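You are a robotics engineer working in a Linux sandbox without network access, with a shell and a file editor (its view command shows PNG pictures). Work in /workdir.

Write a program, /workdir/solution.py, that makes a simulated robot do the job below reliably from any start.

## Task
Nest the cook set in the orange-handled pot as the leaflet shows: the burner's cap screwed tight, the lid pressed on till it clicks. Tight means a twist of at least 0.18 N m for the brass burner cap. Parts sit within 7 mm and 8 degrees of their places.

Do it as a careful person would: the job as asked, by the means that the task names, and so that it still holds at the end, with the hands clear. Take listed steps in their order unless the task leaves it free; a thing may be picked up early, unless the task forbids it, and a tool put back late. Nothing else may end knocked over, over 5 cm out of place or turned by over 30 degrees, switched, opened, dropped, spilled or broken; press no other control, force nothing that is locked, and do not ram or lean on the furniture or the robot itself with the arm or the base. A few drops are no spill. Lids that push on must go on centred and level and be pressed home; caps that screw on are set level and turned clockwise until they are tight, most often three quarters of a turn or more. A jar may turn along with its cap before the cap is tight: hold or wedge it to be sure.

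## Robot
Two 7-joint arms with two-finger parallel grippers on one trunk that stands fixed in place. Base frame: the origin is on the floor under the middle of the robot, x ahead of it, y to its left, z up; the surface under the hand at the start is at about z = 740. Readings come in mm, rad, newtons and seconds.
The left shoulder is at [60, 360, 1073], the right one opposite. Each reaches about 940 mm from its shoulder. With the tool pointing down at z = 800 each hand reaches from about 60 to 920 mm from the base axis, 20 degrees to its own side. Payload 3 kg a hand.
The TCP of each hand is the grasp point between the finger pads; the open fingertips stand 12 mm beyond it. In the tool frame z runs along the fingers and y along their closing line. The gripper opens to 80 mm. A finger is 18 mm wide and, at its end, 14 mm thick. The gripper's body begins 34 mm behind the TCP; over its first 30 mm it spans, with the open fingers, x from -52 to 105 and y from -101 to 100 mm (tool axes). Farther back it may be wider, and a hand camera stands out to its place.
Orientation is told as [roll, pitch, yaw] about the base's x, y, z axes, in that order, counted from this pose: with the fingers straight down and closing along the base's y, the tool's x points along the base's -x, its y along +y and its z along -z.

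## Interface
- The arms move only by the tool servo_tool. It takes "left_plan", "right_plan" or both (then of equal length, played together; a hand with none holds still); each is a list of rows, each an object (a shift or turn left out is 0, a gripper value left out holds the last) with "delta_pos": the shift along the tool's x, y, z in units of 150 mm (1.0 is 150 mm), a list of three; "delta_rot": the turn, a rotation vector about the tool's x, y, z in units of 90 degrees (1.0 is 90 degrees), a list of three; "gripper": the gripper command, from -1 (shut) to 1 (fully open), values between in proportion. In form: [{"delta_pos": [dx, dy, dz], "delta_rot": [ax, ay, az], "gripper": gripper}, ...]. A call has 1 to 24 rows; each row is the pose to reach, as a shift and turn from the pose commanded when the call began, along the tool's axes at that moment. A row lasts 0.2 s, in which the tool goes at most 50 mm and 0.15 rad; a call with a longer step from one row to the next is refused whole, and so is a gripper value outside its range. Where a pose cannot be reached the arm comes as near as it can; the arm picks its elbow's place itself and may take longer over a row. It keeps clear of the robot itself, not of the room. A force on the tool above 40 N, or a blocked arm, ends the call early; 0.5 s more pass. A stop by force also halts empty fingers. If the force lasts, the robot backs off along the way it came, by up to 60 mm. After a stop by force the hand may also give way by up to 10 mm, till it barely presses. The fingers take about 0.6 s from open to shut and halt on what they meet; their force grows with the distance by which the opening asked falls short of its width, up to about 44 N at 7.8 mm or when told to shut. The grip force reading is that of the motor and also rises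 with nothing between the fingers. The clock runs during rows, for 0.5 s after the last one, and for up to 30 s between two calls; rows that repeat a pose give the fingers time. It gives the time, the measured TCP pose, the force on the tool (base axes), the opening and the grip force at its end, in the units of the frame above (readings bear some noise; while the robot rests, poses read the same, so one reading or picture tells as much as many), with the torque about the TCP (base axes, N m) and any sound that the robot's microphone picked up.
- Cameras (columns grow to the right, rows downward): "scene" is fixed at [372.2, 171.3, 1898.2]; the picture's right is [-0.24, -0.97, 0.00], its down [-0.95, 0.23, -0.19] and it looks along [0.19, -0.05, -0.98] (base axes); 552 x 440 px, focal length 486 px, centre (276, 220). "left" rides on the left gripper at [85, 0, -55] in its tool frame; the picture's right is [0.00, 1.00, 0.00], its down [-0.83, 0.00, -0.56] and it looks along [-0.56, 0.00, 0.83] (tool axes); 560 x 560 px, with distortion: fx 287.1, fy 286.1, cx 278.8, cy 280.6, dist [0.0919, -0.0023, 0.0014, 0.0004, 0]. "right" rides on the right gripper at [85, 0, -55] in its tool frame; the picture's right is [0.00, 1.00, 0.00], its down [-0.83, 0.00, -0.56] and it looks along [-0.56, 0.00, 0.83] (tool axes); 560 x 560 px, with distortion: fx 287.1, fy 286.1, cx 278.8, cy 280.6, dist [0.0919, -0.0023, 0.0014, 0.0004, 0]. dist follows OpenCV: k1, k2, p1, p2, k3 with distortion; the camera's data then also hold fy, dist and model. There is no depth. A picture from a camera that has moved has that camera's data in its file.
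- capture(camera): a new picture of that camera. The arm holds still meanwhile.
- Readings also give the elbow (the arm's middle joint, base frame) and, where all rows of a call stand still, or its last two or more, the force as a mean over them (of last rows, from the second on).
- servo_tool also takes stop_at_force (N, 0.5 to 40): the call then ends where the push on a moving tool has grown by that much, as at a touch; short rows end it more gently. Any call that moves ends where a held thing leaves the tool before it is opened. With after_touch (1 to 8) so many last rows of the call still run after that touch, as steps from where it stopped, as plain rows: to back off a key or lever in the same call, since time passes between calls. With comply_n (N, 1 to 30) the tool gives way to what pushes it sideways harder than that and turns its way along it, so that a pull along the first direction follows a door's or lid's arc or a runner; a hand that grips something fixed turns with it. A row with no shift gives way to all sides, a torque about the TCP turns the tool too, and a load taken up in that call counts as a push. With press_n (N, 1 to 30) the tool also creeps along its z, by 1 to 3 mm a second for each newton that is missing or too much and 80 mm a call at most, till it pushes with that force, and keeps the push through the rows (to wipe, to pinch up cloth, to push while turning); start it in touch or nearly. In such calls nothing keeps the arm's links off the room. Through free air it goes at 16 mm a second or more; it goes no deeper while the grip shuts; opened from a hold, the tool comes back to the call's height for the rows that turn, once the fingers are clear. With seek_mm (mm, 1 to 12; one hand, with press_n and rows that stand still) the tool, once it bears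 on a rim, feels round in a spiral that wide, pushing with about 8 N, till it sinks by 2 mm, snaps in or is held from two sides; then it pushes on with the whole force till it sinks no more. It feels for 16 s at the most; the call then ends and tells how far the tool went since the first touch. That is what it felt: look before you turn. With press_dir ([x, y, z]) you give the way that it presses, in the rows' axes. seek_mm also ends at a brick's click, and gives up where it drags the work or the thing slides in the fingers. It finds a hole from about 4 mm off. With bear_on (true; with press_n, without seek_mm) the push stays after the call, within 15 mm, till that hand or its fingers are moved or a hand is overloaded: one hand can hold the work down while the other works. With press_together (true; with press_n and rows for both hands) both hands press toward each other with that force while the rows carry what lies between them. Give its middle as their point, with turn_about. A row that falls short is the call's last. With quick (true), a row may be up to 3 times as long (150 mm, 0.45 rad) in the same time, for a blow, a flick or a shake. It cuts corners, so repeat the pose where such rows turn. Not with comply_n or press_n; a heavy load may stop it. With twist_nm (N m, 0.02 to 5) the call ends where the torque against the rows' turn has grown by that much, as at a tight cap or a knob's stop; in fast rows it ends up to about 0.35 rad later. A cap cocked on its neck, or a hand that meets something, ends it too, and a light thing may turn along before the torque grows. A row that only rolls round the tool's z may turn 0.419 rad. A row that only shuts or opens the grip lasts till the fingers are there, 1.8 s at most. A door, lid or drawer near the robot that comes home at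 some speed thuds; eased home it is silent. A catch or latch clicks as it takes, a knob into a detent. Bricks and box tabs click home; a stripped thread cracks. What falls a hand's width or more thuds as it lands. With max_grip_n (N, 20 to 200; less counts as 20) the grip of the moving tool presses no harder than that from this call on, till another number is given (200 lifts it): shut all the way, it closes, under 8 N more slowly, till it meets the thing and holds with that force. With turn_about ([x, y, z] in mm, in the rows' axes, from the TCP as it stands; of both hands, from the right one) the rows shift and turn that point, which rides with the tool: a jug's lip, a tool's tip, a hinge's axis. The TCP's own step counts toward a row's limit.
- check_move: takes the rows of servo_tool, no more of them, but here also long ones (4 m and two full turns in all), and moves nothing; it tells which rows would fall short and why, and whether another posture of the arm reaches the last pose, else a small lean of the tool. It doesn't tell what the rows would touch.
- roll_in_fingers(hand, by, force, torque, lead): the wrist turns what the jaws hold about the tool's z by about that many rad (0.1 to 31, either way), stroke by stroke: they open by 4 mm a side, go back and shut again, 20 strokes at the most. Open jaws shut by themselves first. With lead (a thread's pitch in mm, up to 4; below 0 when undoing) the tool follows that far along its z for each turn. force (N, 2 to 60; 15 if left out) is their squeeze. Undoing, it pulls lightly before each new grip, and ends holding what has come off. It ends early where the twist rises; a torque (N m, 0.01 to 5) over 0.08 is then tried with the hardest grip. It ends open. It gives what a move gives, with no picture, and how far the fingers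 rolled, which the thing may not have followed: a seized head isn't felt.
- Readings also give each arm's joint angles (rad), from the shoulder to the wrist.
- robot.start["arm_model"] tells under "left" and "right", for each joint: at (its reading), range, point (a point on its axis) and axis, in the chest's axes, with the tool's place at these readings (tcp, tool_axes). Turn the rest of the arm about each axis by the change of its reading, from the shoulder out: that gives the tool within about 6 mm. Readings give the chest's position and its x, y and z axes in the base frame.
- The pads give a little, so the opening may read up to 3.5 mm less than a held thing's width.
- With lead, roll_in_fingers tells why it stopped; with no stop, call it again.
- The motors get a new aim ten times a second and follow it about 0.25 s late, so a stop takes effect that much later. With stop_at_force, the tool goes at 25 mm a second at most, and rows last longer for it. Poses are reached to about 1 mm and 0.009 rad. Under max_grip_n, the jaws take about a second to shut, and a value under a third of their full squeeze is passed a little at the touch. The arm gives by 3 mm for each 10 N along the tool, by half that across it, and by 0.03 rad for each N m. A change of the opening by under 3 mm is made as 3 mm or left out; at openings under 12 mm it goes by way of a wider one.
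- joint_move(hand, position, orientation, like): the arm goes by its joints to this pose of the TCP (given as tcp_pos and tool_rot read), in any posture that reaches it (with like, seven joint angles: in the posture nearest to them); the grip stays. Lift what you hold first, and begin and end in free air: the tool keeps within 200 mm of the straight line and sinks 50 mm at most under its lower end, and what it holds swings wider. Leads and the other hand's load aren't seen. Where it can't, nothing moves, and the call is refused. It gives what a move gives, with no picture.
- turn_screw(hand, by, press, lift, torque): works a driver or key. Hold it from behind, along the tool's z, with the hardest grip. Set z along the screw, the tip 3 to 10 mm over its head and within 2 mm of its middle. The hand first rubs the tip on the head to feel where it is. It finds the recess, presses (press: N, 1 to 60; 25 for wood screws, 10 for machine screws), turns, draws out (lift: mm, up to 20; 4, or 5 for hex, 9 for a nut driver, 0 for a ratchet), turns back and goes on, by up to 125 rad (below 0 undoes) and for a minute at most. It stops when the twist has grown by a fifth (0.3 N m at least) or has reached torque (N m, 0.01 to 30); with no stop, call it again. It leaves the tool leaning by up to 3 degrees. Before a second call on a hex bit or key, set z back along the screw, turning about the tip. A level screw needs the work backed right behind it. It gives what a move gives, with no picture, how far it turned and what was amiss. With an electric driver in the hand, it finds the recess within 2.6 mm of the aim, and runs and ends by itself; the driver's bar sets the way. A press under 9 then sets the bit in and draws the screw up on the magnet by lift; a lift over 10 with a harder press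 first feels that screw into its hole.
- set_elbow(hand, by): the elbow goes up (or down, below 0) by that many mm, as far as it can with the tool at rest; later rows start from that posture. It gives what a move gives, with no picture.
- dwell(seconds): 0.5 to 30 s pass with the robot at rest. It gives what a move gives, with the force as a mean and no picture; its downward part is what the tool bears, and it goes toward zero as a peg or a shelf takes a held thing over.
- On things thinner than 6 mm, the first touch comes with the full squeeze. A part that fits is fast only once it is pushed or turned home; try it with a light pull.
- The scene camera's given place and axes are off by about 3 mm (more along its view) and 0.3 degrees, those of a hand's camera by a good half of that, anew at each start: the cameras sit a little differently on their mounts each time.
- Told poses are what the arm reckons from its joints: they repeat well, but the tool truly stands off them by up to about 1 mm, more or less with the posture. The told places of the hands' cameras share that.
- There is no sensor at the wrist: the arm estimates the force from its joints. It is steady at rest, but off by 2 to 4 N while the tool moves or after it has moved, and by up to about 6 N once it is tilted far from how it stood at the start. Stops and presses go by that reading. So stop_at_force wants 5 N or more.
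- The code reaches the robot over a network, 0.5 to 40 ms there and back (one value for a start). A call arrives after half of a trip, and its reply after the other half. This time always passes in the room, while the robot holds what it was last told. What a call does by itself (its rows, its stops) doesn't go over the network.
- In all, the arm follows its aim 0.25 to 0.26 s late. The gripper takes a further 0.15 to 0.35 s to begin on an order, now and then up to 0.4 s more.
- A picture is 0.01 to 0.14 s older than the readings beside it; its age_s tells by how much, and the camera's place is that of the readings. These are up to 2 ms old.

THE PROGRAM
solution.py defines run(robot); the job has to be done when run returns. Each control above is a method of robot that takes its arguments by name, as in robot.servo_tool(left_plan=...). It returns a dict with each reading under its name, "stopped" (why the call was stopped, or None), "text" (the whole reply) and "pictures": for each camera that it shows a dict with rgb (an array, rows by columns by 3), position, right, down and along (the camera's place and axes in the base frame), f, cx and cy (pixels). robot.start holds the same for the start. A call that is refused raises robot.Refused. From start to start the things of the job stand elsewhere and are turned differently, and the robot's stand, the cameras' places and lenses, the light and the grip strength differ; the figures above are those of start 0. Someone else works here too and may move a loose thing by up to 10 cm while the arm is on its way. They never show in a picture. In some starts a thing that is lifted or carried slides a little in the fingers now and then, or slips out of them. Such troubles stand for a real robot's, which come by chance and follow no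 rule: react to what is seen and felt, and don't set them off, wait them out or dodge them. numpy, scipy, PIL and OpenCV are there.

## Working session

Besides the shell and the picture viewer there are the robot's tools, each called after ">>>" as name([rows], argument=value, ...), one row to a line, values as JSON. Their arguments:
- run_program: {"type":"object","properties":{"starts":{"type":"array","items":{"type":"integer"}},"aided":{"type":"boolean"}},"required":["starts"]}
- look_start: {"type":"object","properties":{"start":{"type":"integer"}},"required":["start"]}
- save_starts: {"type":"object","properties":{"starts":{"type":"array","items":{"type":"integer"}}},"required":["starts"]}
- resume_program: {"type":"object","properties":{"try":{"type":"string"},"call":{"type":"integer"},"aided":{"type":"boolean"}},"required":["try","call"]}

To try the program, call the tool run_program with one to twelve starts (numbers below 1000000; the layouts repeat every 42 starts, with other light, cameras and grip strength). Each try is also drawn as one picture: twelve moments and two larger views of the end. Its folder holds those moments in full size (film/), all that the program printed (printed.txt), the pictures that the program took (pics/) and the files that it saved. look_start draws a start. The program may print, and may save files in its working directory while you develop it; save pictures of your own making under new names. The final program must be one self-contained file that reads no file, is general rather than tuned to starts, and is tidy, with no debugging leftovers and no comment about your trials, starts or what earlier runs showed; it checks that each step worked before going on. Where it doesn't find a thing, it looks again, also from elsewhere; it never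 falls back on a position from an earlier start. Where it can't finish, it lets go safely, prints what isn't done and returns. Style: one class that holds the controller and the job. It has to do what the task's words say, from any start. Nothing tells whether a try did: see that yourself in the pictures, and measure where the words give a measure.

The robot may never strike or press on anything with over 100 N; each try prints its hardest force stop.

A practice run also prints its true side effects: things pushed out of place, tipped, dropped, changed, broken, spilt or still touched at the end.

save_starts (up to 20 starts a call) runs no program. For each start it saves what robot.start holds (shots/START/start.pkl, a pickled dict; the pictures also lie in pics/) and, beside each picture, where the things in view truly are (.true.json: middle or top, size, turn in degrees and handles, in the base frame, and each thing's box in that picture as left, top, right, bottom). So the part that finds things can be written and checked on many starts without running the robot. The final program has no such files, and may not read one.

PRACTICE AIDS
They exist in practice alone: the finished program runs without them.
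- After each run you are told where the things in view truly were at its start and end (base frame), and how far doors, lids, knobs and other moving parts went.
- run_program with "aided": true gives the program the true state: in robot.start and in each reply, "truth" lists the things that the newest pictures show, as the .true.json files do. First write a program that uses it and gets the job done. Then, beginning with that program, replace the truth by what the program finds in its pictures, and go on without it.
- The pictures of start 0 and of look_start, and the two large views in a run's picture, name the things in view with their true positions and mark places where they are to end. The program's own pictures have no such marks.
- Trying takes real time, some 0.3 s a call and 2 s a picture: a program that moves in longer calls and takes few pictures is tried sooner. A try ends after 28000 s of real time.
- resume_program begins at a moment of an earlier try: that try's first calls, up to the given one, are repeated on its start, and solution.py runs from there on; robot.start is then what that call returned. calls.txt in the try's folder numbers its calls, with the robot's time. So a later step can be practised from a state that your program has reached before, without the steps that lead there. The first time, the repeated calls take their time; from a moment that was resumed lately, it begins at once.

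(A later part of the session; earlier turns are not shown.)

```bash
cd /workdir; wc -l src/*.py; cat dev/build.sh; cat dev/drop.py
```

```text
  117 src/a_head.py
   18 src/b_class.py
  132 src/c_motion.py
  148 src/d_plan.py
  280 src/v_vision.py
  143 src/w_find.py
  336 src/x_job.py
    3 src/z_run.py
 1177 total
#!/bin/bash
# build.sh [final | trace [extra.py]]
cd /workdir; cat src/*.py > solution.py
if [ "$1" != final ]; then cat dev/trace.py $2 >> solution.py; fi
python3 -c "import ast;ast.parse(open('/workdir/solution.py').read())" && wc -l solution.py

_rng=np.random.default_rng(0)
class _Drop(_Traced):
    dropped=set()
    def aim(s,n):
        if n not in s.dropped:
            s.dropped.add(n); h=s.held[0]; t=s.place_of(n); rng=np.random.default_rng(int(abs(s.where['pot'].foot[1])*1000+s.state['clock']))
            yaw=s.plan_carry(h,n,s.held[2],t,PARTS)[1]
            p,a=s.peek_pose(n,t,s.carry_pose(s.held[2],t,yaw)[1])
            path=s.line(h,p,a,35.0,True); k=int(rng.uniform(0.3,1.0)*len(path))
            s.play(h,path[:k]); s.opening[h]=min(WIDE,PARTS[n].width+9); s.play(h,(path[k:]+[path[-1]]*3)[:3])
            s.robot.capture(camera='scene'); s.robot.capture(camera=h); T=s.robot.truth
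            print('Trouble: DROP',n,'%.2f'%(k/len(path)),'rel pot',T[n][0]-[*T['pot'][0][:2],0],'tilt',T[n][1])
            s.check_hold()
        return super().aim(n)
_Traced=_Drop
```

```bash
cd /workdir; cat src/a_head.py src/b_class.py src/c_motion.py
```

```text
"""Nests a camping cook set in its pot, in the order of the leaflet.

Every part is round, so each is modelled as a few circles about an axis and is
located by fitting those circles to the edges in the hand cameras' pictures.
Lengths are in mm, angles in rad, all in the base frame unless said otherwise.
"""
from collections import namedtuple
from itertools import product

import cv2
import numpy as np
from scipy.spatial.transform import Rotation

UP = np.array([0.0, 0.0, 1.0])
DOWN = np.diag([-1.0, 1.0, -1.0])       # tool axes with the fingers straight down
SIDE = {"left": 1, "right": -1}
SHOULDER = {hand: np.array([60.0, 360.0 * side, 1073.0]) for hand, side in SIDE.items()}
PARK = {hand: np.array([430.0, 440.0 * side, 1090.0]) for hand, side in SIDE.items()}
TIP = 12.0                              # from the TCP to the fingertips
WIDE = 80.0                             # the fingers' full opening
GIVE_ALONG, GIVE_OUTWARD = 0.42, 0.13   # mm per N that the arm yields as it presses down
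PITCH, THREAD = 2.0, 15.2               # the cap's lead per turn, and its turn till it is down
TIGHT = 0.18                            # N m, the twist of a tight cap
SEEN, STILL_THERE = 0.45, 0.33          # the least scores to find a part and to confirm one
TABLE_Z, BOARD_Z = 740.0, 755.0
BOARD_HALF = np.array([150.0, 440.0])

# Colours as log(red / green) and log(blue / green), counted from the table's wood.
SHADES = (("wood", 0.0, 0.0), ("wood", -0.12, 0.02), ("teal", -0.29, 0.22), ("grey", -0.17, 0.34),
          ("grey", -0.13, 0.22), ("brass", 0.02, -0.26), ("green", -0.5, -0.3), ("orange", 0.28, -0.22),
          ("orange", 0.42, -0.55), ("red", 0.2, 0.2), ("red", 0.5, 0.1))

# Where a part is: the middle of its foot and the direction of its axis.
Pose = namedtuple("Pose", "foot axis")
# wall:     a vessel's wall thickness (it is pinched by the wall), 0 for other parts
# width:    the gap between the fingers that hold it
# bite:     how far below its top the fingertips reach
# seat:     the height of its foot over the pot's foot when it is put in its place
# outlines: circles (radius, height, side, weight) that show as edges on the side
#           NEAR to the camera, on the FAR side, or ALL round
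# patches:  circles (radius, height, colour) along which it shows that colour
Part = namedtuple("Part", "radius height wall width bite seat outlines patches")
NEAR, FAR, ALL = 1, -1, 0


def vessel(radius, height, rim, seat, colour):
    """An open part whose rim is a round bead between two radii."""
    level = height - (rim[1] - rim[0]) / 2
    outlines = ((rim[1], level + 0.2, FAR, 1.0), (rim[0], level + 0.2, NEAR, 1.0),
                (rim[1], level - 0.2, NEAR, 0.7), (rim[0], level - 0.2, FAR, 0.5), (radius - 0.5, 0.7, NEAR, 0.3))
    return Part(radius, height, 3.5, 3.5, 10.0, seat, outlines, ((radius - 2, height - 8, colour),))


# In the order of the leaflet.
PARTS = {
    "pot": vessel(75.0, 80.0, (73.6, 75.2), 0.0, "grey"),
    "inner pot": vessel(68.0, 69.0, (66.55, 68.65), 4.0, "grey"),
    "green bowl": vessel(61.0, 61.0, (59.0, 61.7), 8.0, "green"),
    "orange bowl": vessel(54.0, 53.0, (52.0, 54.7), 12.0, "orange"),
    "burner": Part(29.5, 38.0, 0.0, 45.0, 10.0, 16.0,
                   ((22.8, 37.5, ALL, 0.7), (14.5, 38.0, ALL, 1.0), (29.4, 24.0, NEAR, 0.7),
                    (29.0, 1.0, NEAR, 0.3)), ((19.0, 38.0, "brass"),)),
    "cap": Part(27.0, 13.0, 0.0, 53.3, 9.0, 50.0,
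                ((26.8, 12.3, FAR, 1.0), (26.7, 12.5, NEAR, 0.6), (26.6, 0.8, NEAR, 0.6)),
                ((20.0, 13.0, "brass"), (7.0, 13.0, "brass"))),
    "ring": Part(31.0, 12.0, 0.0, 60.7, 8.5, 48.0,
                 ((30.6, 11.5, FAR, 1.0), (11.9, 12.0, NEAR, 1.0), (11.5, 12.0, FAR, 0.5),
                  (30.5, 11.5, NEAR, 0.3), (30.9, 0.8, NEAR, 0.6)), ((22.0, 12.0, "grey"),)),
    "windshield": vessel(47.0, 48.0, (44.65, 47.05), 16.0, "red"),
    "lid": Part(76.5, 28.0, 0.0, 23.0, 14.0, 75.0,
                ((75.4, 9.4, FAR, 1.0), (75.2, 7.4, NEAR, 1.0), (11.7, 27.5, FAR, 0.7),
                 (11.5, 11.0, NEAR, 0.3)), ((55.0, 10.0, "grey"), (5.0, 28.0, "orange"))),
}


def unit(vector):
    return np.asarray(vector, float) / np.linalg.norm(vector, axis=-1, keepdims=True)


def turn(rotation_vector):
    return cv2.Rodrigues(np.array(rotation_vector, float))[0]


def wrap(angle):
    return (angle + np.pi) % (2 * np.pi) - np.pi


def lean_of(axis):
    """The rotation vector that tips the vertical onto this axis."""
    cross = np.cross(UP, axis)
    sine = np.linalg.norm(cross)
    return cross * (np.arctan2(sine, axis[2]) / sine) if sine > 1e-9 else np.zeros(3)


def tilt_of(pose):
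    return np.linalg.norm(lean_of(pose.axis))


def attitude(yaw, lean=(0.0, 0.0, 0.0)):
    """Tool axes: fingers down, turned by yaw about the vertical, then leaned."""
    return turn(lean) @ turn(UP * yaw) @ DOWN


def spokes(axis, count):
    """Unit vectors spread evenly round an axis (or round each of several axes)."""
    first = unit(np.cross(axis, [0.05, 1.0, 0.0]))[..., None, :]
    second = np.cross(np.asarray(axis)[..., None, :], first)
    angle = np.arange(count)[:, None] * (2 * np.pi / count)
    return np.cos(angle) * first + np.sin(angle) * second


def plane(centre, half, step, height):
    """A level grid of points; its rows run along y."""
    x, y = np.meshgrid(*(c + np.arange(-h, h + step / 2, step) for c, h in zip(centre, half)), indexing="ij")
    return np.dstack([x, y, np.full_like(x, height)])


class CookSet:
    """The robot's controller and the job. A step that goes wrong raises RuntimeError."""

    def __init__(self, robot):
        self.robot = robot
        self.state = dict(robot.start)
        self.opening = {hand: WIDE for hand in SIDE}
        self.wood = {hand: self.wood_colour(robot.start["pictures"][hand]) for hand in SIDE}
        self.mount = {hand: np.zeros(6) for hand in SIDE}   # shift and turn of each camera
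        self.board = None
        self.where = {}         # the last seen pose of each part that is not in a hand
        self.nested = ["pot"]
        self.under_way = None   # the part that has been taken up but is not yet nested
        self.undone = ["tighten the cap", "press the lid home"]
        self.turned = self.sunk = 0.0       # the cap's progress along its thread
        self.heard = []         # the sounds picked up so far
        self.held = None        # (hand, part, the part's pose in the tool's frame)

    # -------------------------------------------------------------------- motion

    def tool(self, hand):
        """The measured place and axes of a hand's tool."""
        axes = Rotation.from_euler("xyz", self.state[hand + "_tool_rot"]).as_matrix() @ DOWN
        return np.array(self.state[hand + "_tcp_pos"], float), axes

    def play(self, hand, path, **options):
        """Runs poses as steps from the measured one; gives the reason of a stop, or None."""
        origin, frame = self.tool(hand)
        for first in range(0, len(path), 24):
            poses = path[first:first + 24]
            rows = [{"delta_pos": ((position - origin) @ frame / 150).tolist(),
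                     "delta_rot": (Rotation.from_matrix(frame.T @ axes).as_rotvec() / (np.pi / 2)).tolist(),
                     "gripper": 2 * self.opening[hand] / WIDE - 1} for position, axes in poses]
            reply = self.robot.servo_tool(**{hand + "_plan": rows}, **options)
            self.state.update(reply)
            self.heard.append(str(reply.get("heard")))
            if reply["stopped"]:
                return reply["stopped"]
            origin, frame = poses[-1]
        return None

    @staticmethod
    def mid_yaw(hand, position):
        """The yaw at which the last joint is in the middle of its range."""
        away = position - SHOULDER[hand]
        return np.arctan2(away[..., 1], away[..., 0]) - SIDE[hand] * np.pi / 4

    def yaw_and_lean(self, hand, position, axes):
        """Splits tool axes, counting the yaw so that it runs on within the last joint's range."""
        lean = lean_of(-axes[:, 2])
        level = turn(-lean) @ axes @ DOWN
        middle = self.mid_yaw(hand, position - 207 * axes[:, 2])
        return middle + wrap(np.arctan2(level[1, 0], level[0, 0]) - middle), lean

    def line(self, hand, position, axes, step, eased):
        """Poses along the straight way from where the tool is to this pose."""
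        origin, frame = self.tool(hand)
        yaw, lean = self.yaw_and_lean(hand, origin, frame)
        last_yaw, last_lean = self.yaw_and_lean(hand, position, axes)
        swing = abs(last_yaw - yaw) + np.linalg.norm(last_lean - lean)
        count = int(max(np.linalg.norm(position - origin) / step, swing / 0.14) * (1.35 if eased else 1)) + 1
        shares = np.arange(1, count + 1) / count
        if eased:
            shares = 0.4 * shares + 0.3 * (1 - np.cos(np.pi * shares))
        return [(origin + share * (position - origin),
                 attitude(yaw + share * (last_yaw - yaw), lean + share * (last_lean - lean)))
                for share in shares] + [(position, axes)]

    def move(self, hand, position, axes, step=35.0):
        """Goes straight to a pose through free air."""
        for _ in range(2):
            stopped = self.play(hand, self.line(hand, position, axes, step, True))
            self.check_hold()
            if stopped:
                break
            if np.linalg.norm(self.tool(hand)[0] - position) < 6:
                return
        raise RuntimeError(f"the {hand} hand fell short of its aim ({stopped})")

    def feel(self, hand, position, axes, step=2.0):
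        """Goes slowly to a pose; tells whether it touched something on the way."""
        touched = self.play(hand, self.line(hand, position, axes, step, False), stop_at_force=7.0)
        self.check_hold()
        return touched is not None

    def fingers(self, hand, opening):
        self.opening[hand] = opening
        self.play(hand, [self.tool(hand)] * 2)

    def back_off(self, hand, distance):
        position, axes = self.tool(hand)
        self.move(hand, position - distance * axes[:, 2], axes, 15.0)

    def push(self, hand):
        """The force with which the tool pushes along the fingers."""
        return -self.tool(hand)[1][:, 2] @ self.state[hand + "_force"]

    def bear_down(self, hand, force):
        """Adds to the push along the tool, offsetting the arm's sideways give as it does."""
        position, axes = self.tool(hand)
        outward = unit((position - SHOULDER[hand]) * [1, 1, 0])
        shift = force * (GIVE_ALONG * axes[:, 2] - GIVE_OUTWARD * outward)
        count = int(abs(force) / 4) + 1
        self.play(hand, [(position + shift * min(k / count, 1), axes) for k in range(1, count + 3)])

    def press(self, hand, force):
        """Bears down, or eases off, till the tool pushes with about this force."""
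        for _ in range(2 if force else 1):
            missing = force - self.push(hand)
            if abs(missing) > 2.5:
                self.bear_down(hand, missing)

    def safe_height(self):
        """The height of the TCP at which the hand and its load pass over everything."""
        highest = max([BOARD_Z + PARTS["pot"].height + 15] + [
            pose.foot[2] + PARTS[name].height + PARTS[name].radius * np.sin(tilt_of(pose))
            for name, pose in self.where.items()])
        load = self.held[2].foot[2] + PARTS[self.held[1]].radius * np.sin(tilt_of(
            Pose(None, -self.held[2].axis))) if self.held else 0.0
        return highest + 12 + max(load, TIP + 4)

    def rise(self, hand):
        position, axes = self.tool(hand)
        if position[2] < self.safe_height() - 2:
            self.move(hand, np.append(position[:2], self.safe_height()), axes, 20.0)

    def park(self, hand):
        if np.linalg.norm(self.tool(hand)[0] - PARK[hand]) > 10:
            self.rise(hand)
            self.move(hand, PARK[hand], attitude(0.0))

    def travel(self, hand, position, axes):
        """Clears the other hand away and goes over everything to this pose, or to right above it."""
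        self.park("right" if hand == "left" else "left")
        self.rise(hand)
        self.move(hand, np.append(position[:2], max(position[2], self.safe_height())), axes)

    def holds(self, hand, name):
        """Whether the fingers stand as far apart as this part is wide."""
        gap, width = self.state[hand + "_finger_gap"], PARTS[name].width
        return max(0.2 * width, width - 4.5) < gap < width + 4.5

    def check_hold(self):
        """Notices a lost load, which is then taken to lie as high as it may have landed."""
        if self.held and not self.holds(*self.held[:2]):
            (hand, name, grip), self.held = self.held, None
            position, axes = self.tool(hand)
            self.where[name] = Pose(np.append((position + axes @ grip.foot)[:2], BOARD_Z + 100), UP)
            raise RuntimeError(f"the {name} slipped out of the fingers")
```

```bash
cd /workdir; cat src/d_plan.py src/v_vision.py
```

```text
    # ------------------------------------------------------------------ planning

    def on_board(self, points):
        """Points in the board's axes, counted from its middle."""
        middle, axes = self.board
        return (points[..., :2] - middle) @ axes

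    def board_margin(self, points):
        """How far inside the board's edges points are; below 0 outside."""
        return (BOARD_HALF - np.abs(self.on_board(points))).min(-1)

    def hazard(self, hand, position, axes, opening, inside=(), ignore=()):
        """How near a pose brings the arm to its limits and the hand to things; from 1 on, too near.

        inside names the parts that the fingers are meant to reach into or to hold.
        """
        wrist = position - 207 * axes[:, 2] - SHOULDER[hand]
        wrist -= 88 * unit(wrist - (wrist @ axes[:, 2]) * axes[:, 2])
        roll = abs(self.yaw_and_lean(hand, position, axes)[0] - self.mid_yaw(hand, position - 207 * axes[:, 2]))
        fingers = [(x, side * (opening / 2 + y), z) for x in (-10, 10) for side in (1, -1)
                   for y, z in ((0, 12), (14, 12), (14, -3), (27, -29))]
        body = [(side * x, y, z) for side in (1, -1) for x, z in ((20, -34), (32, -85)) for y in range(-102, 103, 17)]
        boxes = [(x, y, z) for x in (-52, 73, 92, 112) for y in (-17, 17) for z in (-48, -88)]
        points = position + np.array(fingers + body + boxes) @ axes.T
        behind, beside = self.on_board(points).T
        leaflet = 0.8 * (BOARD_HALF[0] + 17 - behind) + 0.6 * (points[:, 2] - TABLE_Z)
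        gaps = [np.maximum(leaflet, np.abs(beside) - 330).min(), points[len(fingers):, 2].min() - BOARD_Z]
        for name in self.where.keys() - set(ignore):
            pose = self.where[name]
            offsets = points[len(fingers) if name in inside else 0:] - pose.foot
            heights = offsets @ pose.axis
            radii = np.linalg.norm(offsets - heights[:, None] * pose.axis, axis=1)
            outside = radii - PARTS[name].radius
            sideways = (np.abs(outside) if PARTS[name].wall else outside) - 6 * (name == "pot")
            gaps.append(np.maximum(sideways, heights - PARTS[name].height).min())
        clutter = (np.abs(beside) > BOARD_HALF[1] + 70) & (points[:, 2] < TABLE_Z + 130)
        excess = np.array([(np.linalg.norm(wrist) - 690) / 22, (roll - 2.2) / 0.4, (18 - min(gaps)) / 14])
        return (np.maximum(excess, 0) ** 2).sum() + 0.5 * clutter.mean() + 0.02 * roll

    @staticmethod
    def grip_pose(name, pose, yaw, side, slant):
        """The tool's pose on a part: a vessel by its wall on one side, slanted about the closing line."""
        part = PARTS[name]
        axes = attitude(yaw, lean_of(pose.axis))
        contact = pose.foot + pose.axis * (part.height - part.bite / 2 + 7 * abs(np.sin(slant)))
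        if part.wall:
            contact = contact + side * (part.radius - part.wall / 2) * axes[:, 1]
        axes = axes @ turn([0.0, slant, 0.0])
        return contact - (TIP - part.bite / 2) * axes[:, 2], axes

    @staticmethod
    def in_tool(pose, position, axes):
        return Pose((pose.foot - position) @ axes, pose.axis @ axes)

    @staticmethod
    def carry_pose(grip, target, yaw):
        """The tool's pose that brings a held part to the target."""
        axes = attitude(yaw, lean_of(target.axis)) @ turn(-lean_of(-grip.axis))
        return target.foot - axes @ grip.foot, axes

    def peek_pose(self, name, target, axes):
        """From here the camera sees the target past the part that the hand holds."""
        height = self.safe_height() + (55 if name == "lid" else 0)
        return np.append((target.foot - 38 * axes[:, 0])[:2], height), axes

    def plan_carry(self, hand, name, grip, target, inside=(), ignore=()):
        """The least hazard of bringing a held part to the target, and the yaw that has it."""
        now = self.yaw_and_lean(hand, *self.tool(hand))[0]
        options = []
        for yaw in self.mid_yaw(hand, target.foot) + np.linspace(-2.4, 2.4, 17):
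            position, axes = self.carry_pose(grip, target, yaw)
            opening = PARTS[name].width + 10
            hazard = max(self.hazard(hand, position, axes, opening, inside, ignore),
                         self.hazard(hand, *self.peek_pose(name, target, axes), opening, inside, ignore))
            options.append((hazard + 0.02 * abs(yaw - now), yaw))
        return min(options)

    def plan_grip(self, name, avoid=(), ignore=()):
        """The best (hand, yaw, side, slant) to take a part with, whether it can go straight to its place, the cost."""
        part, pose, best = PARTS[name], self.where[name], (None, False, np.inf)
        seat = Pose(self.where["pot"].foot + part.seat * UP, UP)
        for hand, side in product(SIDE, (1, -1) if part.wall else (1,)):
            grip = self.in_tool(pose, *self.grip_pose(name, pose, 0.0, side, 0.0))
            onward = 0.0 if name == "pot" else self.plan_carry(hand, name, grip, seat, PARTS, ignore)[0]
            yaws = self.mid_yaw(hand, pose.foot) + np.linspace(-2.5, 2.5, 34)
            for slant, yaw in product(sorted(np.arange(-5, 6) * 0.15, key=abs), yaws):
                position, axes = self.grip_pose(name, pose, yaw, side, slant)
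                direct = slant == 0 and onward < 1
                cost = (onward if direct else 1.0 + abs(slant)) + 0.0005 * np.linalg.norm(position - SHOULDER[hand])
                cost += 2 * sum(np.linalg.norm(position + 30 * axes[:, 0] - tried) < 25 for tried in avoid)
                if cost < best[2]:
                    cost += 2 * max(self.hazard(hand, position, axes, part.width + 22, [name], ignore),
                                    self.hazard(hand, position - 110 * axes[:, 2], axes, WIDE, [name], ignore))
                if cost < best[2]:
                    best = (hand, yaw, side, slant), direct, cost
        return best

    def hindrance(self, pot):
        """How much the pot, standing so, would keep the hand from one of the small parts."""
        kept, gone = dict(self.where), ["inner pot", "green bowl", "orange bowl"]
        self.where["pot"] = pot
        worst = max((self.plan_grip(name, ignore=gone)[2] - max(self.plan_grip(name, ignore=gone + ["pot"])[2], 1.6)
                     for name in ("burner", "cap", "ring") if np.linalg.norm(self.where[name].foot - pot.foot) < 230),
                    default=0.0)
        self.where = kept
        return worst

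    def plan_spot(self, origin):
        """A level, free spot near the origin for the held part, in easy reach, and the yaw for it."""
        hand, name, grip = self.held
        radius = PARTS[name].radius
        spots = plane((580, 0), (230, 420), 8.0, BOARD_Z).reshape(-1, 3)
        margin = self.board_margin(spots)
        spots[margin < 0, 2] = TABLE_Z
        usable = (margin > 30) | (margin < -radius - 15)
        for other, pose in self.where.items():
            room = 55 if other == "pot" and radius < 40 else 22
            usable &= np.linalg.norm((spots - pose.foot)[:, :2], axis=1) > radius + PARTS[other].radius + room
        pot = self.where["pot"].foot if name != "pot" else np.zeros(3)
        reach = [np.linalg.norm((spots - shoulder)[:, :2], axis=1) < 760 for shoulder in SHOULDER.values()
                 if np.linalg.norm((pot - shoulder)[:2]) < 790]
        usable &= np.all(reach, axis=0) if name == "pot" else np.any(reach, axis=0)
        cost = np.linalg.norm((spots - origin)[:, :2], axis=1) + 60 * (margin < 0)
        while usable.any():
            spot = Pose(spots[usable][cost[usable].argmin()], UP)
            hazard, yaw = self.plan_carry(hand, name, grip, spot)
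            if hazard < 0.6 and not (name == "pot" and self.hindrance(spot) > 0.6):
                return spot, yaw
            usable &= np.linalg.norm(spots - spot.foot, axis=1) > 22
        raise RuntimeError(f"there is no free spot for the {name}")

    def off_axis(self, name):
        """How far a part stands from the pot's axis, as a vector."""
        pot = self.where["pot"]
        return np.cross(pot.axis, np.cross(self.where[name].foot - pot.foot, pot.axis))

    def guide_of(self, name):
        """The part that this one has to go into or over."""
        innermost = [other for other in self.nested if PARTS[other].wall][-1]
        return {"cap": "burner", "ring": "cap", "lid": "pot"}.get(name, innermost)

    def place_of(self, name):
        """Where a part is to be put: centred on its guide, and toward the pot's axis as the play allows."""
        pot, offset = self.where["pot"], self.off_axis(self.guide_of(name))
        play = 0.8 if PARTS[name].wall else 2.5 if name == "burner" else 0.0
        offset = offset * max(1 - play / (np.linalg.norm(offset) + 1e-6), 0.0)
        return Pose(pot.foot + offset + PARTS[name].seat * pot.axis, pot.axis)

    # ------------------------------------------------------------------ pictures

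    @staticmethod
    def chroma(rgb):
        tone = np.log(cv2.GaussianBlur(rgb.astype(np.float32), (0, 0), 1.0) + 10.0)
        return tone[..., ::2] - tone[..., 1:2]

    def wood_colour(self, picture):
        """The table's colour as this camera shows it, for a white balance."""
        rgb = picture["rgb"][:400]
        chroma = self.chroma(rgb)
        warm = (np.abs(chroma - [0.23, -0.39]) < [0.22, 0.31]).all(2) & (rgb.max(2) < 250) & (rgb[..., 1] > 70)
        return np.median(chroma[warm], axis=0) if warm.sum() > 500 else np.array([0.15, -0.26])

    def prepare(self, picture, hand, position, axes, opening):
        """Turns a picture into a view: edges, colour masks and what the hand leaves free."""
        view = dict(hand=hand, tool=(position, axes), eye=np.array(picture["position"], float),
                    axes=np.array([picture["right"], picture["down"], picture["along"]], float),
                    focal=np.array([picture["f"], picture.get("fy", picture["f"])]),
                    centre=np.array([picture["cx"], picture["cy"]]),
                    dist=np.array(picture.get("dist", np.zeros(5)), float),
                    tone=cv2.GaussianBlur(np.log(picture["rgb"].astype(np.float32) + 30.0), (0, 0), 0.9))
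        view["edges"] = self.edge_directions(view["tone"], 0.035)
        view["soft"] = cv2.GaussianBlur(view["edges"], (0, 0), 1.8)
        red, blue = np.moveaxis(self.chroma(picture["rgb"]) - self.wood[hand], 2, 0)
        nearest = np.argmin([(red - r) ** 2 + (blue - b) ** 2 for _, r, b in SHADES], axis=0)
        for colour, _, _ in SHADES:
            view[colour] = np.array([shade[0] == colour for shade in SHADES], np.uint8)[nearest]
        view["glare"] = picture["rgb"][..., :2].min(2) > 210
        free = np.ones(nearest.shape, np.uint8)
        for side in (1, -1):
            corners = np.array([(x, side * (opening / 2 + y), z) for x in (-11, 11) for y, z in
                                ((-0.5, 13), (15, 13), (15, -6), (28, -28), (28, -36), (-0.5, -12), (9, -36))])
            cv2.fillConvexPoly(free, cv2.convexHull(
                self.project(view, position + corners @ axes.T).astype(np.int32)), 0)
        body = np.array([(22.0, y, -33.0) for y in np.linspace(-70, 70, 9)])
        free[int(self.project(view, position + body @ axes.T)[:, 1].min()):] = 0
        view["free"] = cv2.erode(free, np.ones((7, 7), np.uint8), borderValue=0)
        return view

    @staticmethod
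    def edge_directions(tone, faint):
        """Per pixel (cos, sin) of twice the edge normal's angle, fading out under a faint slope."""
        dx, dy = (cv2.Sobel(tone, cv2.CV_32F, *order, scale=0.125) for order in ((1, 0), (0, 1)))
        xx, yy, xy = (dx * dx).sum(2), (dy * dy).sum(2), (dx * dy).sum(2)
        return np.dstack([xx - yy, 2 * xy]) / (xx + yy + faint ** 2)[..., None]

    def eye(self, view, mount=None):
        """The camera's place and axes, corrected by what is known of its mount."""
        mount = self.mount[view["hand"]] if mount is None else mount
        return view["eye"] + view["tool"][1] @ mount[:3], turn(mount[3:]) @ view["axes"]

    def project(self, view, points, mount=None):
        """Pixel coordinates of points; those out of the lens's field land outside the picture."""
        eye, axes = self.eye(view, mount)
        seen = (points - eye) @ axes.T
        depth = np.maximum(seen[..., 2], 1.0)
        x, y = np.clip(seen[..., 0] / depth, -2, 2), np.clip(seen[..., 1] / depth, -2, 2)
        k1, k2, p1, p2, k3 = view["dist"]
        r2 = np.minimum(x * x + y * y, 2.5)
        gain = 1 + r2 * (k1 + r2 * (k2 + r2 * k3))
        bent = np.stack([x * gain + 2 * p1 * x * y + p2 * (r2 + 2 * x * x),
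                         y * gain + 2 * p2 * x * y + p1 * (r2 + 2 * y * y)], -1)
        return bent * view["focal"] + view["centre"]

    @staticmethod
    def lookup(image, pixels):
        """The image at the nearest pixels; the border stands in for what lies outside."""
        index = np.clip(np.rint(pixels), 0, np.array(image.shape[1::-1]) - 1).astype(int)
        return image[index[..., 1], index[..., 0]]

    @staticmethod
    def resample(image, pixels):
        return cv2.remap(image, pixels.astype(np.float32), None, cv2.INTER_LINEAR)

    @staticmethod
    def hidden(eye, points, name, pose):
        """Which points this part hides from the eye; a vessel shows what is seen through its mouth."""
        part = PARTS[name]
        low, high = (0.0, 10.0 if name == "lid" else part.height)
        start, ray = points - pose.foot, eye - points
        height, climb = start @ pose.axis, np.maximum(ray @ pose.axis, 1e-6)
        start, ray = start - height[..., None] * pose.axis, ray - climb[..., None] * pose.axis
        enter, leave = np.maximum((low - height) / climb, 0), (high - height) / climb
        nearest = np.clip(-(start * ray).sum(-1) / ((ray * ray).sum(-1) + 1e-9), enter, leave)
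        miss, mouth = (np.linalg.norm(start + at[..., None] * ray, axis=-1) for at in (nearest, leave))
        through = (part.wall > 0) & (height > 0) & (mouth < part.radius - part.wall)
        return (leave > 0) & (enter < 1) & (miss < part.radius + 1.0) & ~through

    def circles(self, view, pose, radii, heights, count, blockers):
        """Circles about a pose's axis (one pose or many): points, pixels, sides, visibility."""
        spoke = spokes(pose.axis, count)[..., None, :, :]
        points = (pose.foot[..., None, None, :] + heights[:, None, None] * pose.axis[..., None, None, :]
                  + radii[:, None, None] * spoke)
        pixels, eye = self.project(view, points), self.eye(view)[0]
        visible = self.lookup(view["free"], pixels) > 0
        for other, where in blockers:
            visible &= ~self.hidden(eye, points, other, where)
        return points, pixels, ((eye - points) * spoke).sum(-1), visible

    def outline(self, view, name, pose, count, blockers=()):
        """A part's outlines as points, pixels, unit normals and weights."""
        radii, heights, sides, weights = np.array(PARTS[name].outlines).T
        points, pixels, facing, visible = self.circles(view, pose, radii, heights, count, blockers)
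        along = np.roll(pixels, -1, -2) - np.roll(pixels, 1, -2)
        normals = along[..., ::-1] * [1, -1] / (np.linalg.norm(along, axis=-1, keepdims=True) + 1e-9)
        return points, pixels, normals, weights[:, None] * (facing * sides[:, None] >= 0) * visible

    def edge_score(self, views, name, pose, blockers=(), field="edges", count=48):
        """From 0 to 1, how well the pictures' edges follow the part's outlines."""
        total, seen = 0.0, 0.05 * count
        for view in views:
            _, pixels, normals, weight = self.outline(view, name, pose, count, blockers)
            edge, x, y = self.lookup(view[field], pixels), normals[..., 0], normals[..., 1]
            total = total + (weight * (edge[..., 0] * (x * x - y * y) + edge[..., 1] * 2 * x * y)).sum((-1, -2))
            seen = seen + weight.sum((-1, -2))
        return total / seen

    def colour_score(self, views, name, pose, blockers=()):
        """From 0 to 1, how far the part shows its colours where there is no glare."""
        shares = []
        for radius, height, colour in PARTS[name].patches:
            matching, seen = 0.5, 1.0
            for view in views:
                _, pixels, _, visible = self.circles(view, pose, np.array([radius]), np.array([height]), 48, blockers)
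                visible &= ~self.lookup(view["glare"], pixels)
                matching += self.lookup(view[colour], pixels)[visible].sum()
                seen += visible.sum()
            shares.append(matching / seen)
        return min(shares)

    def score(self, views, name, pose, blockers=()):
        """From 0 to 1, how well the views show the part at this pose, give or take a little height."""
        near = Pose(pose.foot + np.outer([-2.4, -1.2, 0.0, 1.2, 2.4], UP), pose.axis)
        colour = 1.0 if name in self.nested[1:] else self.colour_score(views, name, pose, blockers)
        return self.edge_score(views, name, near, blockers).max() * min(1.0, 0.2 + 2 * colour)

    def find_edges(self, view, pixels, normals, reach):
        """Along each normal the offset of the likeliest edge within reach, and its strength."""
        offsets = np.arange(-np.ceil(2 * reach) - 2, np.ceil(2 * reach) + 3) * 0.5
        tone = self.resample(view["tone"], pixels[:, None] + offsets[:, None] * normals[:, None])
        slope = np.linalg.norm(tone[:, 2:] - tone[:, :-2], axis=-1)
        before, here, after, offsets = slope[:, :-2], slope[:, 1:-1], slope[:, 2:], offsets[2:-2]
        strength = here ** 2 / (here ** 2 + 0.04 ** 2) * ((here >= before) & (here > after))
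        best = np.argmax(strength * here ** 0.3 * np.exp(-1.5 * (offsets / reach) ** 2), axis=1)
        pick = np.arange(len(best)), best
        bend = np.minimum(before[pick] - 2 * here[pick] + after[pick], -1e-9)
        return offsets[best] + 0.25 * np.clip((before[pick] - after[pick]) / bend, -1, 1), strength[pick]

    def fit(self, views, name, pose, blockers=(), settled=False, calibrate=None, reaches=(4, 3, 2, 1.5, 1.5)):
        """Moves a pose till the outlines lie on the pictures' edges; gives it and how closely they do.

        A settled part keeps its lean and ends at the height it began with. calibrate
        names a hand whose camera mount is to be found along with the pose.
        """
        across = spokes(pose.axis, 4)[:2]
        middle = pose.foot + pose.axis * PARTS[name].outlines[0][1]
        spread = np.array([10.0, 10.0] + ([0.01 if calibrate else 0.6, 1e-4, 1e-4] if settled else [5.0, 0.1, 0.1])
                          + ([1.5] * 3 + [0.002] * 3 if calibrate else []))
        tiny = np.array([0.1] * 3 + [1e-3] * 2 + [0.1] * 3 + [1e-3] * 3)
        change = np.zeros(len(spread))

        def posed(values):
            spin = turn(values[3:5] @ across)
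            return Pose(middle + values[:3] + spin @ (pose.foot - middle), spin @ pose.axis)

        for reach in reaches:
            now, rows, misses, weights, seen = posed(change), [], [], [], 10.0
            for view in views:
                points, pixels, normals, weight = self.outline(view, name, now, 96, blockers)
                use = weight > 0
                if not use.any():
                    continue
                points, pixels, normals = points[use], pixels[use], normals[use]
                miss, strength = self.find_edges(view, pixels, normals, reach)
                arm = points - middle - change[:3]
                moved = [self.project(view, points + step) for step in np.eye(3) * tiny[0]]
                moved += [self.project(view, points + np.cross(way * tiny[3], arm)) for way in across]
                if calibrate:
                    moved += [self.project(view, points, self.mount[calibrate] + step) for step in np.diag(tiny[5:])]
                rows.append(((np.array(moved) - pixels) * normals).sum(-1).T / tiny[:len(change)])
                misses.append(miss)
                weights.append(weight[use] * strength)
                seen += weight.sum()
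            if not rows:
                return pose, 0.0
            rows, misses, weights = np.vstack(rows), np.concatenate(misses), np.concatenate(weights)
            step = np.zeros(len(change))
            for scale in (reach, 0.6 * reach, 0.4 * reach):
                trust = 0.5 * weights / (1 + ((misses - rows @ step) / scale) ** 2) ** 2
                step = np.linalg.solve(rows.T @ (rows * trust[:, None]) + np.diag(spread ** -2),
                                       rows.T @ (trust * misses) - change / spread ** 2)
            change += step
            if calibrate:
                self.mount[calibrate] = self.mount[calibrate] + step[5:]
        fitted = posed(change)
        closeness = weights @ np.exp(-((misses - rows @ step) / 0.7) ** 2) / seen
        return Pose(fitted.foot - change[2] * UP, pose.axis) if settled else fitted, closeness

    def refine(self, views, name, guesses, blockers=(), settled=False, span=8.0):
        """The best fit near any of the guessed poses, and its score.

        Rims show as edges side by side, so the fit is begun at several likely places.
        """
        shifts = plane((0, 0), (span, span), span / 5, 0.0).reshape(-1, 3)
        feet = (np.array([guess.foot for guess in guesses])[:, None] + shifts).reshape(-1, 3)
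        axes = np.repeat([guess.axis for guess in guesses], len(shifts), axis=0)
        scores, fits = self.edge_score(views, name, Pose(feet, axes), blockers, "soft" if span > 8 else "edges", 32), []
        for _ in range(7):
            best = scores.argmax()
            fits.append(self.fit(views, name, Pose(feet[best], axes[best]), blockers, settled))
            scores[np.linalg.norm(feet - feet[best], axis=1) < 0.35 * span] = -1
        pose = max(fits, key=lambda found: found[1])[0]
        return pose, self.score(views, name, pose, blockers)

    def candidates(self, views, name, grid):
        """Points of a level grid, 2 mm apart, round which the part's main circle and colour show."""
        part = PARTS[name]
        radius = part.outlines[0][0]
        y, x, _ = np.moveaxis(plane((0, 0), [2 * int(radius / 2 + 4)] * 2, 2.0, 0.0), 2, 0)
        distance, angle = np.hypot(x, y), 2 * np.arctan2(y, x)
        band = np.exp(-0.5 * ((distance - radius) / (1.5 + radius / 40)) ** 2)
        disc = (distance < radius) * 1.0

        def spread(image, kernel):
            return cv2.filter2D(image.astype(np.float32), -1, kernel, borderType=cv2.BORDER_CONSTANT)

        edges, colour, seen = 0.0, 0.0, 0.0
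        for view in views:
            pixels = self.project(view, grid)
            free = self.lookup(view["free"], pixels).astype(np.float32)
            edges = edges + free[..., None] * self.edge_directions(self.resample(view["tone"], pixels), 0.06)
            colour = colour + free * self.lookup(view[part.patches[0][2]], pixels)
            seen = seen + free
        roundness = spread(edges[..., 0], band * np.cos(angle)) + spread(edges[..., 1], band * np.sin(angle))
        roundness /= spread(seen, band) + 0.3 * band.sum()
        merit = roundness * np.minimum(0.03 + spread(colour, disc) / (spread(seen, disc) + 1.0), 0.4)
        peaks = np.argwhere(merit == cv2.dilate(merit, np.ones((15, 15))))
        peaks = peaks[np.argsort(-merit[tuple(peaks.T)])[:4]]
        return grid[tuple(peaks.T)]

    def search(self, views, name, centre, half):
        """The likeliest pose of a part on the board, on the table or tipped over the board's edge."""
        part = PARTS[name]
        height, found = part.outlines[0][1], []
        tip = np.arctan2(BOARD_Z - TABLE_Z, 1.3 * part.radius)
        stances = [(BOARD_Z, UP), (TABLE_Z, UP)] + [
            (TABLE_Z + part.radius * np.sin(tip), turn(tip * way) @ UP) for way in spokes(UP, 8)]
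        for point in self.candidates(views, name, plane(centre, half, 2.0, BOARD_Z + height)):
            near = [view for view in views if self.lookup(view["free"], self.project(view, point))] or views
            guesses = [Pose(np.append((point - height * axis)[:2], z), axis) for z, axis in stances]
            found.append(self.refine(near, name, guesses, span=12.0))
        return max(found, key=lambda candidate: candidate[1])

    def search_heap(self, views, name, centre):
        """The likeliest pose of a part that may lie in or on other things, at any height and lean."""
        height, found = PARTS[name].outlines[0][1], []
        leans = [UP] + [turn(0.35 * way) @ UP for way in spokes(UP, 8)]
        for level in TABLE_Z + np.arange(5, 120, 11):
            for point in self.candidates(views, name, plane(centre, (150, 150), 2.0, level + height))[:2]:
                found.append(self.refine(views, name, [Pose(point - height * axis, axis) for axis in leans], span=9.0))
        return max(found, key=lambda candidate: candidate[1])

    def find_board(self, views):
        """The board's middle and its axes (away from the robot, to the left), or None."""
        step = 3.0
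        grid = plane((700, 0), (420, 750), step, BOARD_Z)
        votes = 0.0
        for view in views:
            pixels = self.project(view, grid)
            votes = votes + self.lookup((view["teal"] - 1.0 * view["wood"]) * view["free"], pixels)
        votes, best = np.sign(votes).astype(np.float32), (0.4, None)
        for yaw in np.radians(np.arange(-15, 15.1, 0.5)):
            axes = turn(UP * yaw)[:2, :2]
            inside = (np.abs(plane((0, 0), (270, 480), step, 0.0)[..., :2] @ axes) < BOARD_HALF).all(2)
            match = cv2.filter2D(votes, -1, inside / inside.sum(), borderType=cv2.BORDER_CONSTANT)
            if match.max() > best[0]:
                best = match.max(), (grid.reshape(-1, 3)[match.argmax(), :2], axes)
        return best[1]
```

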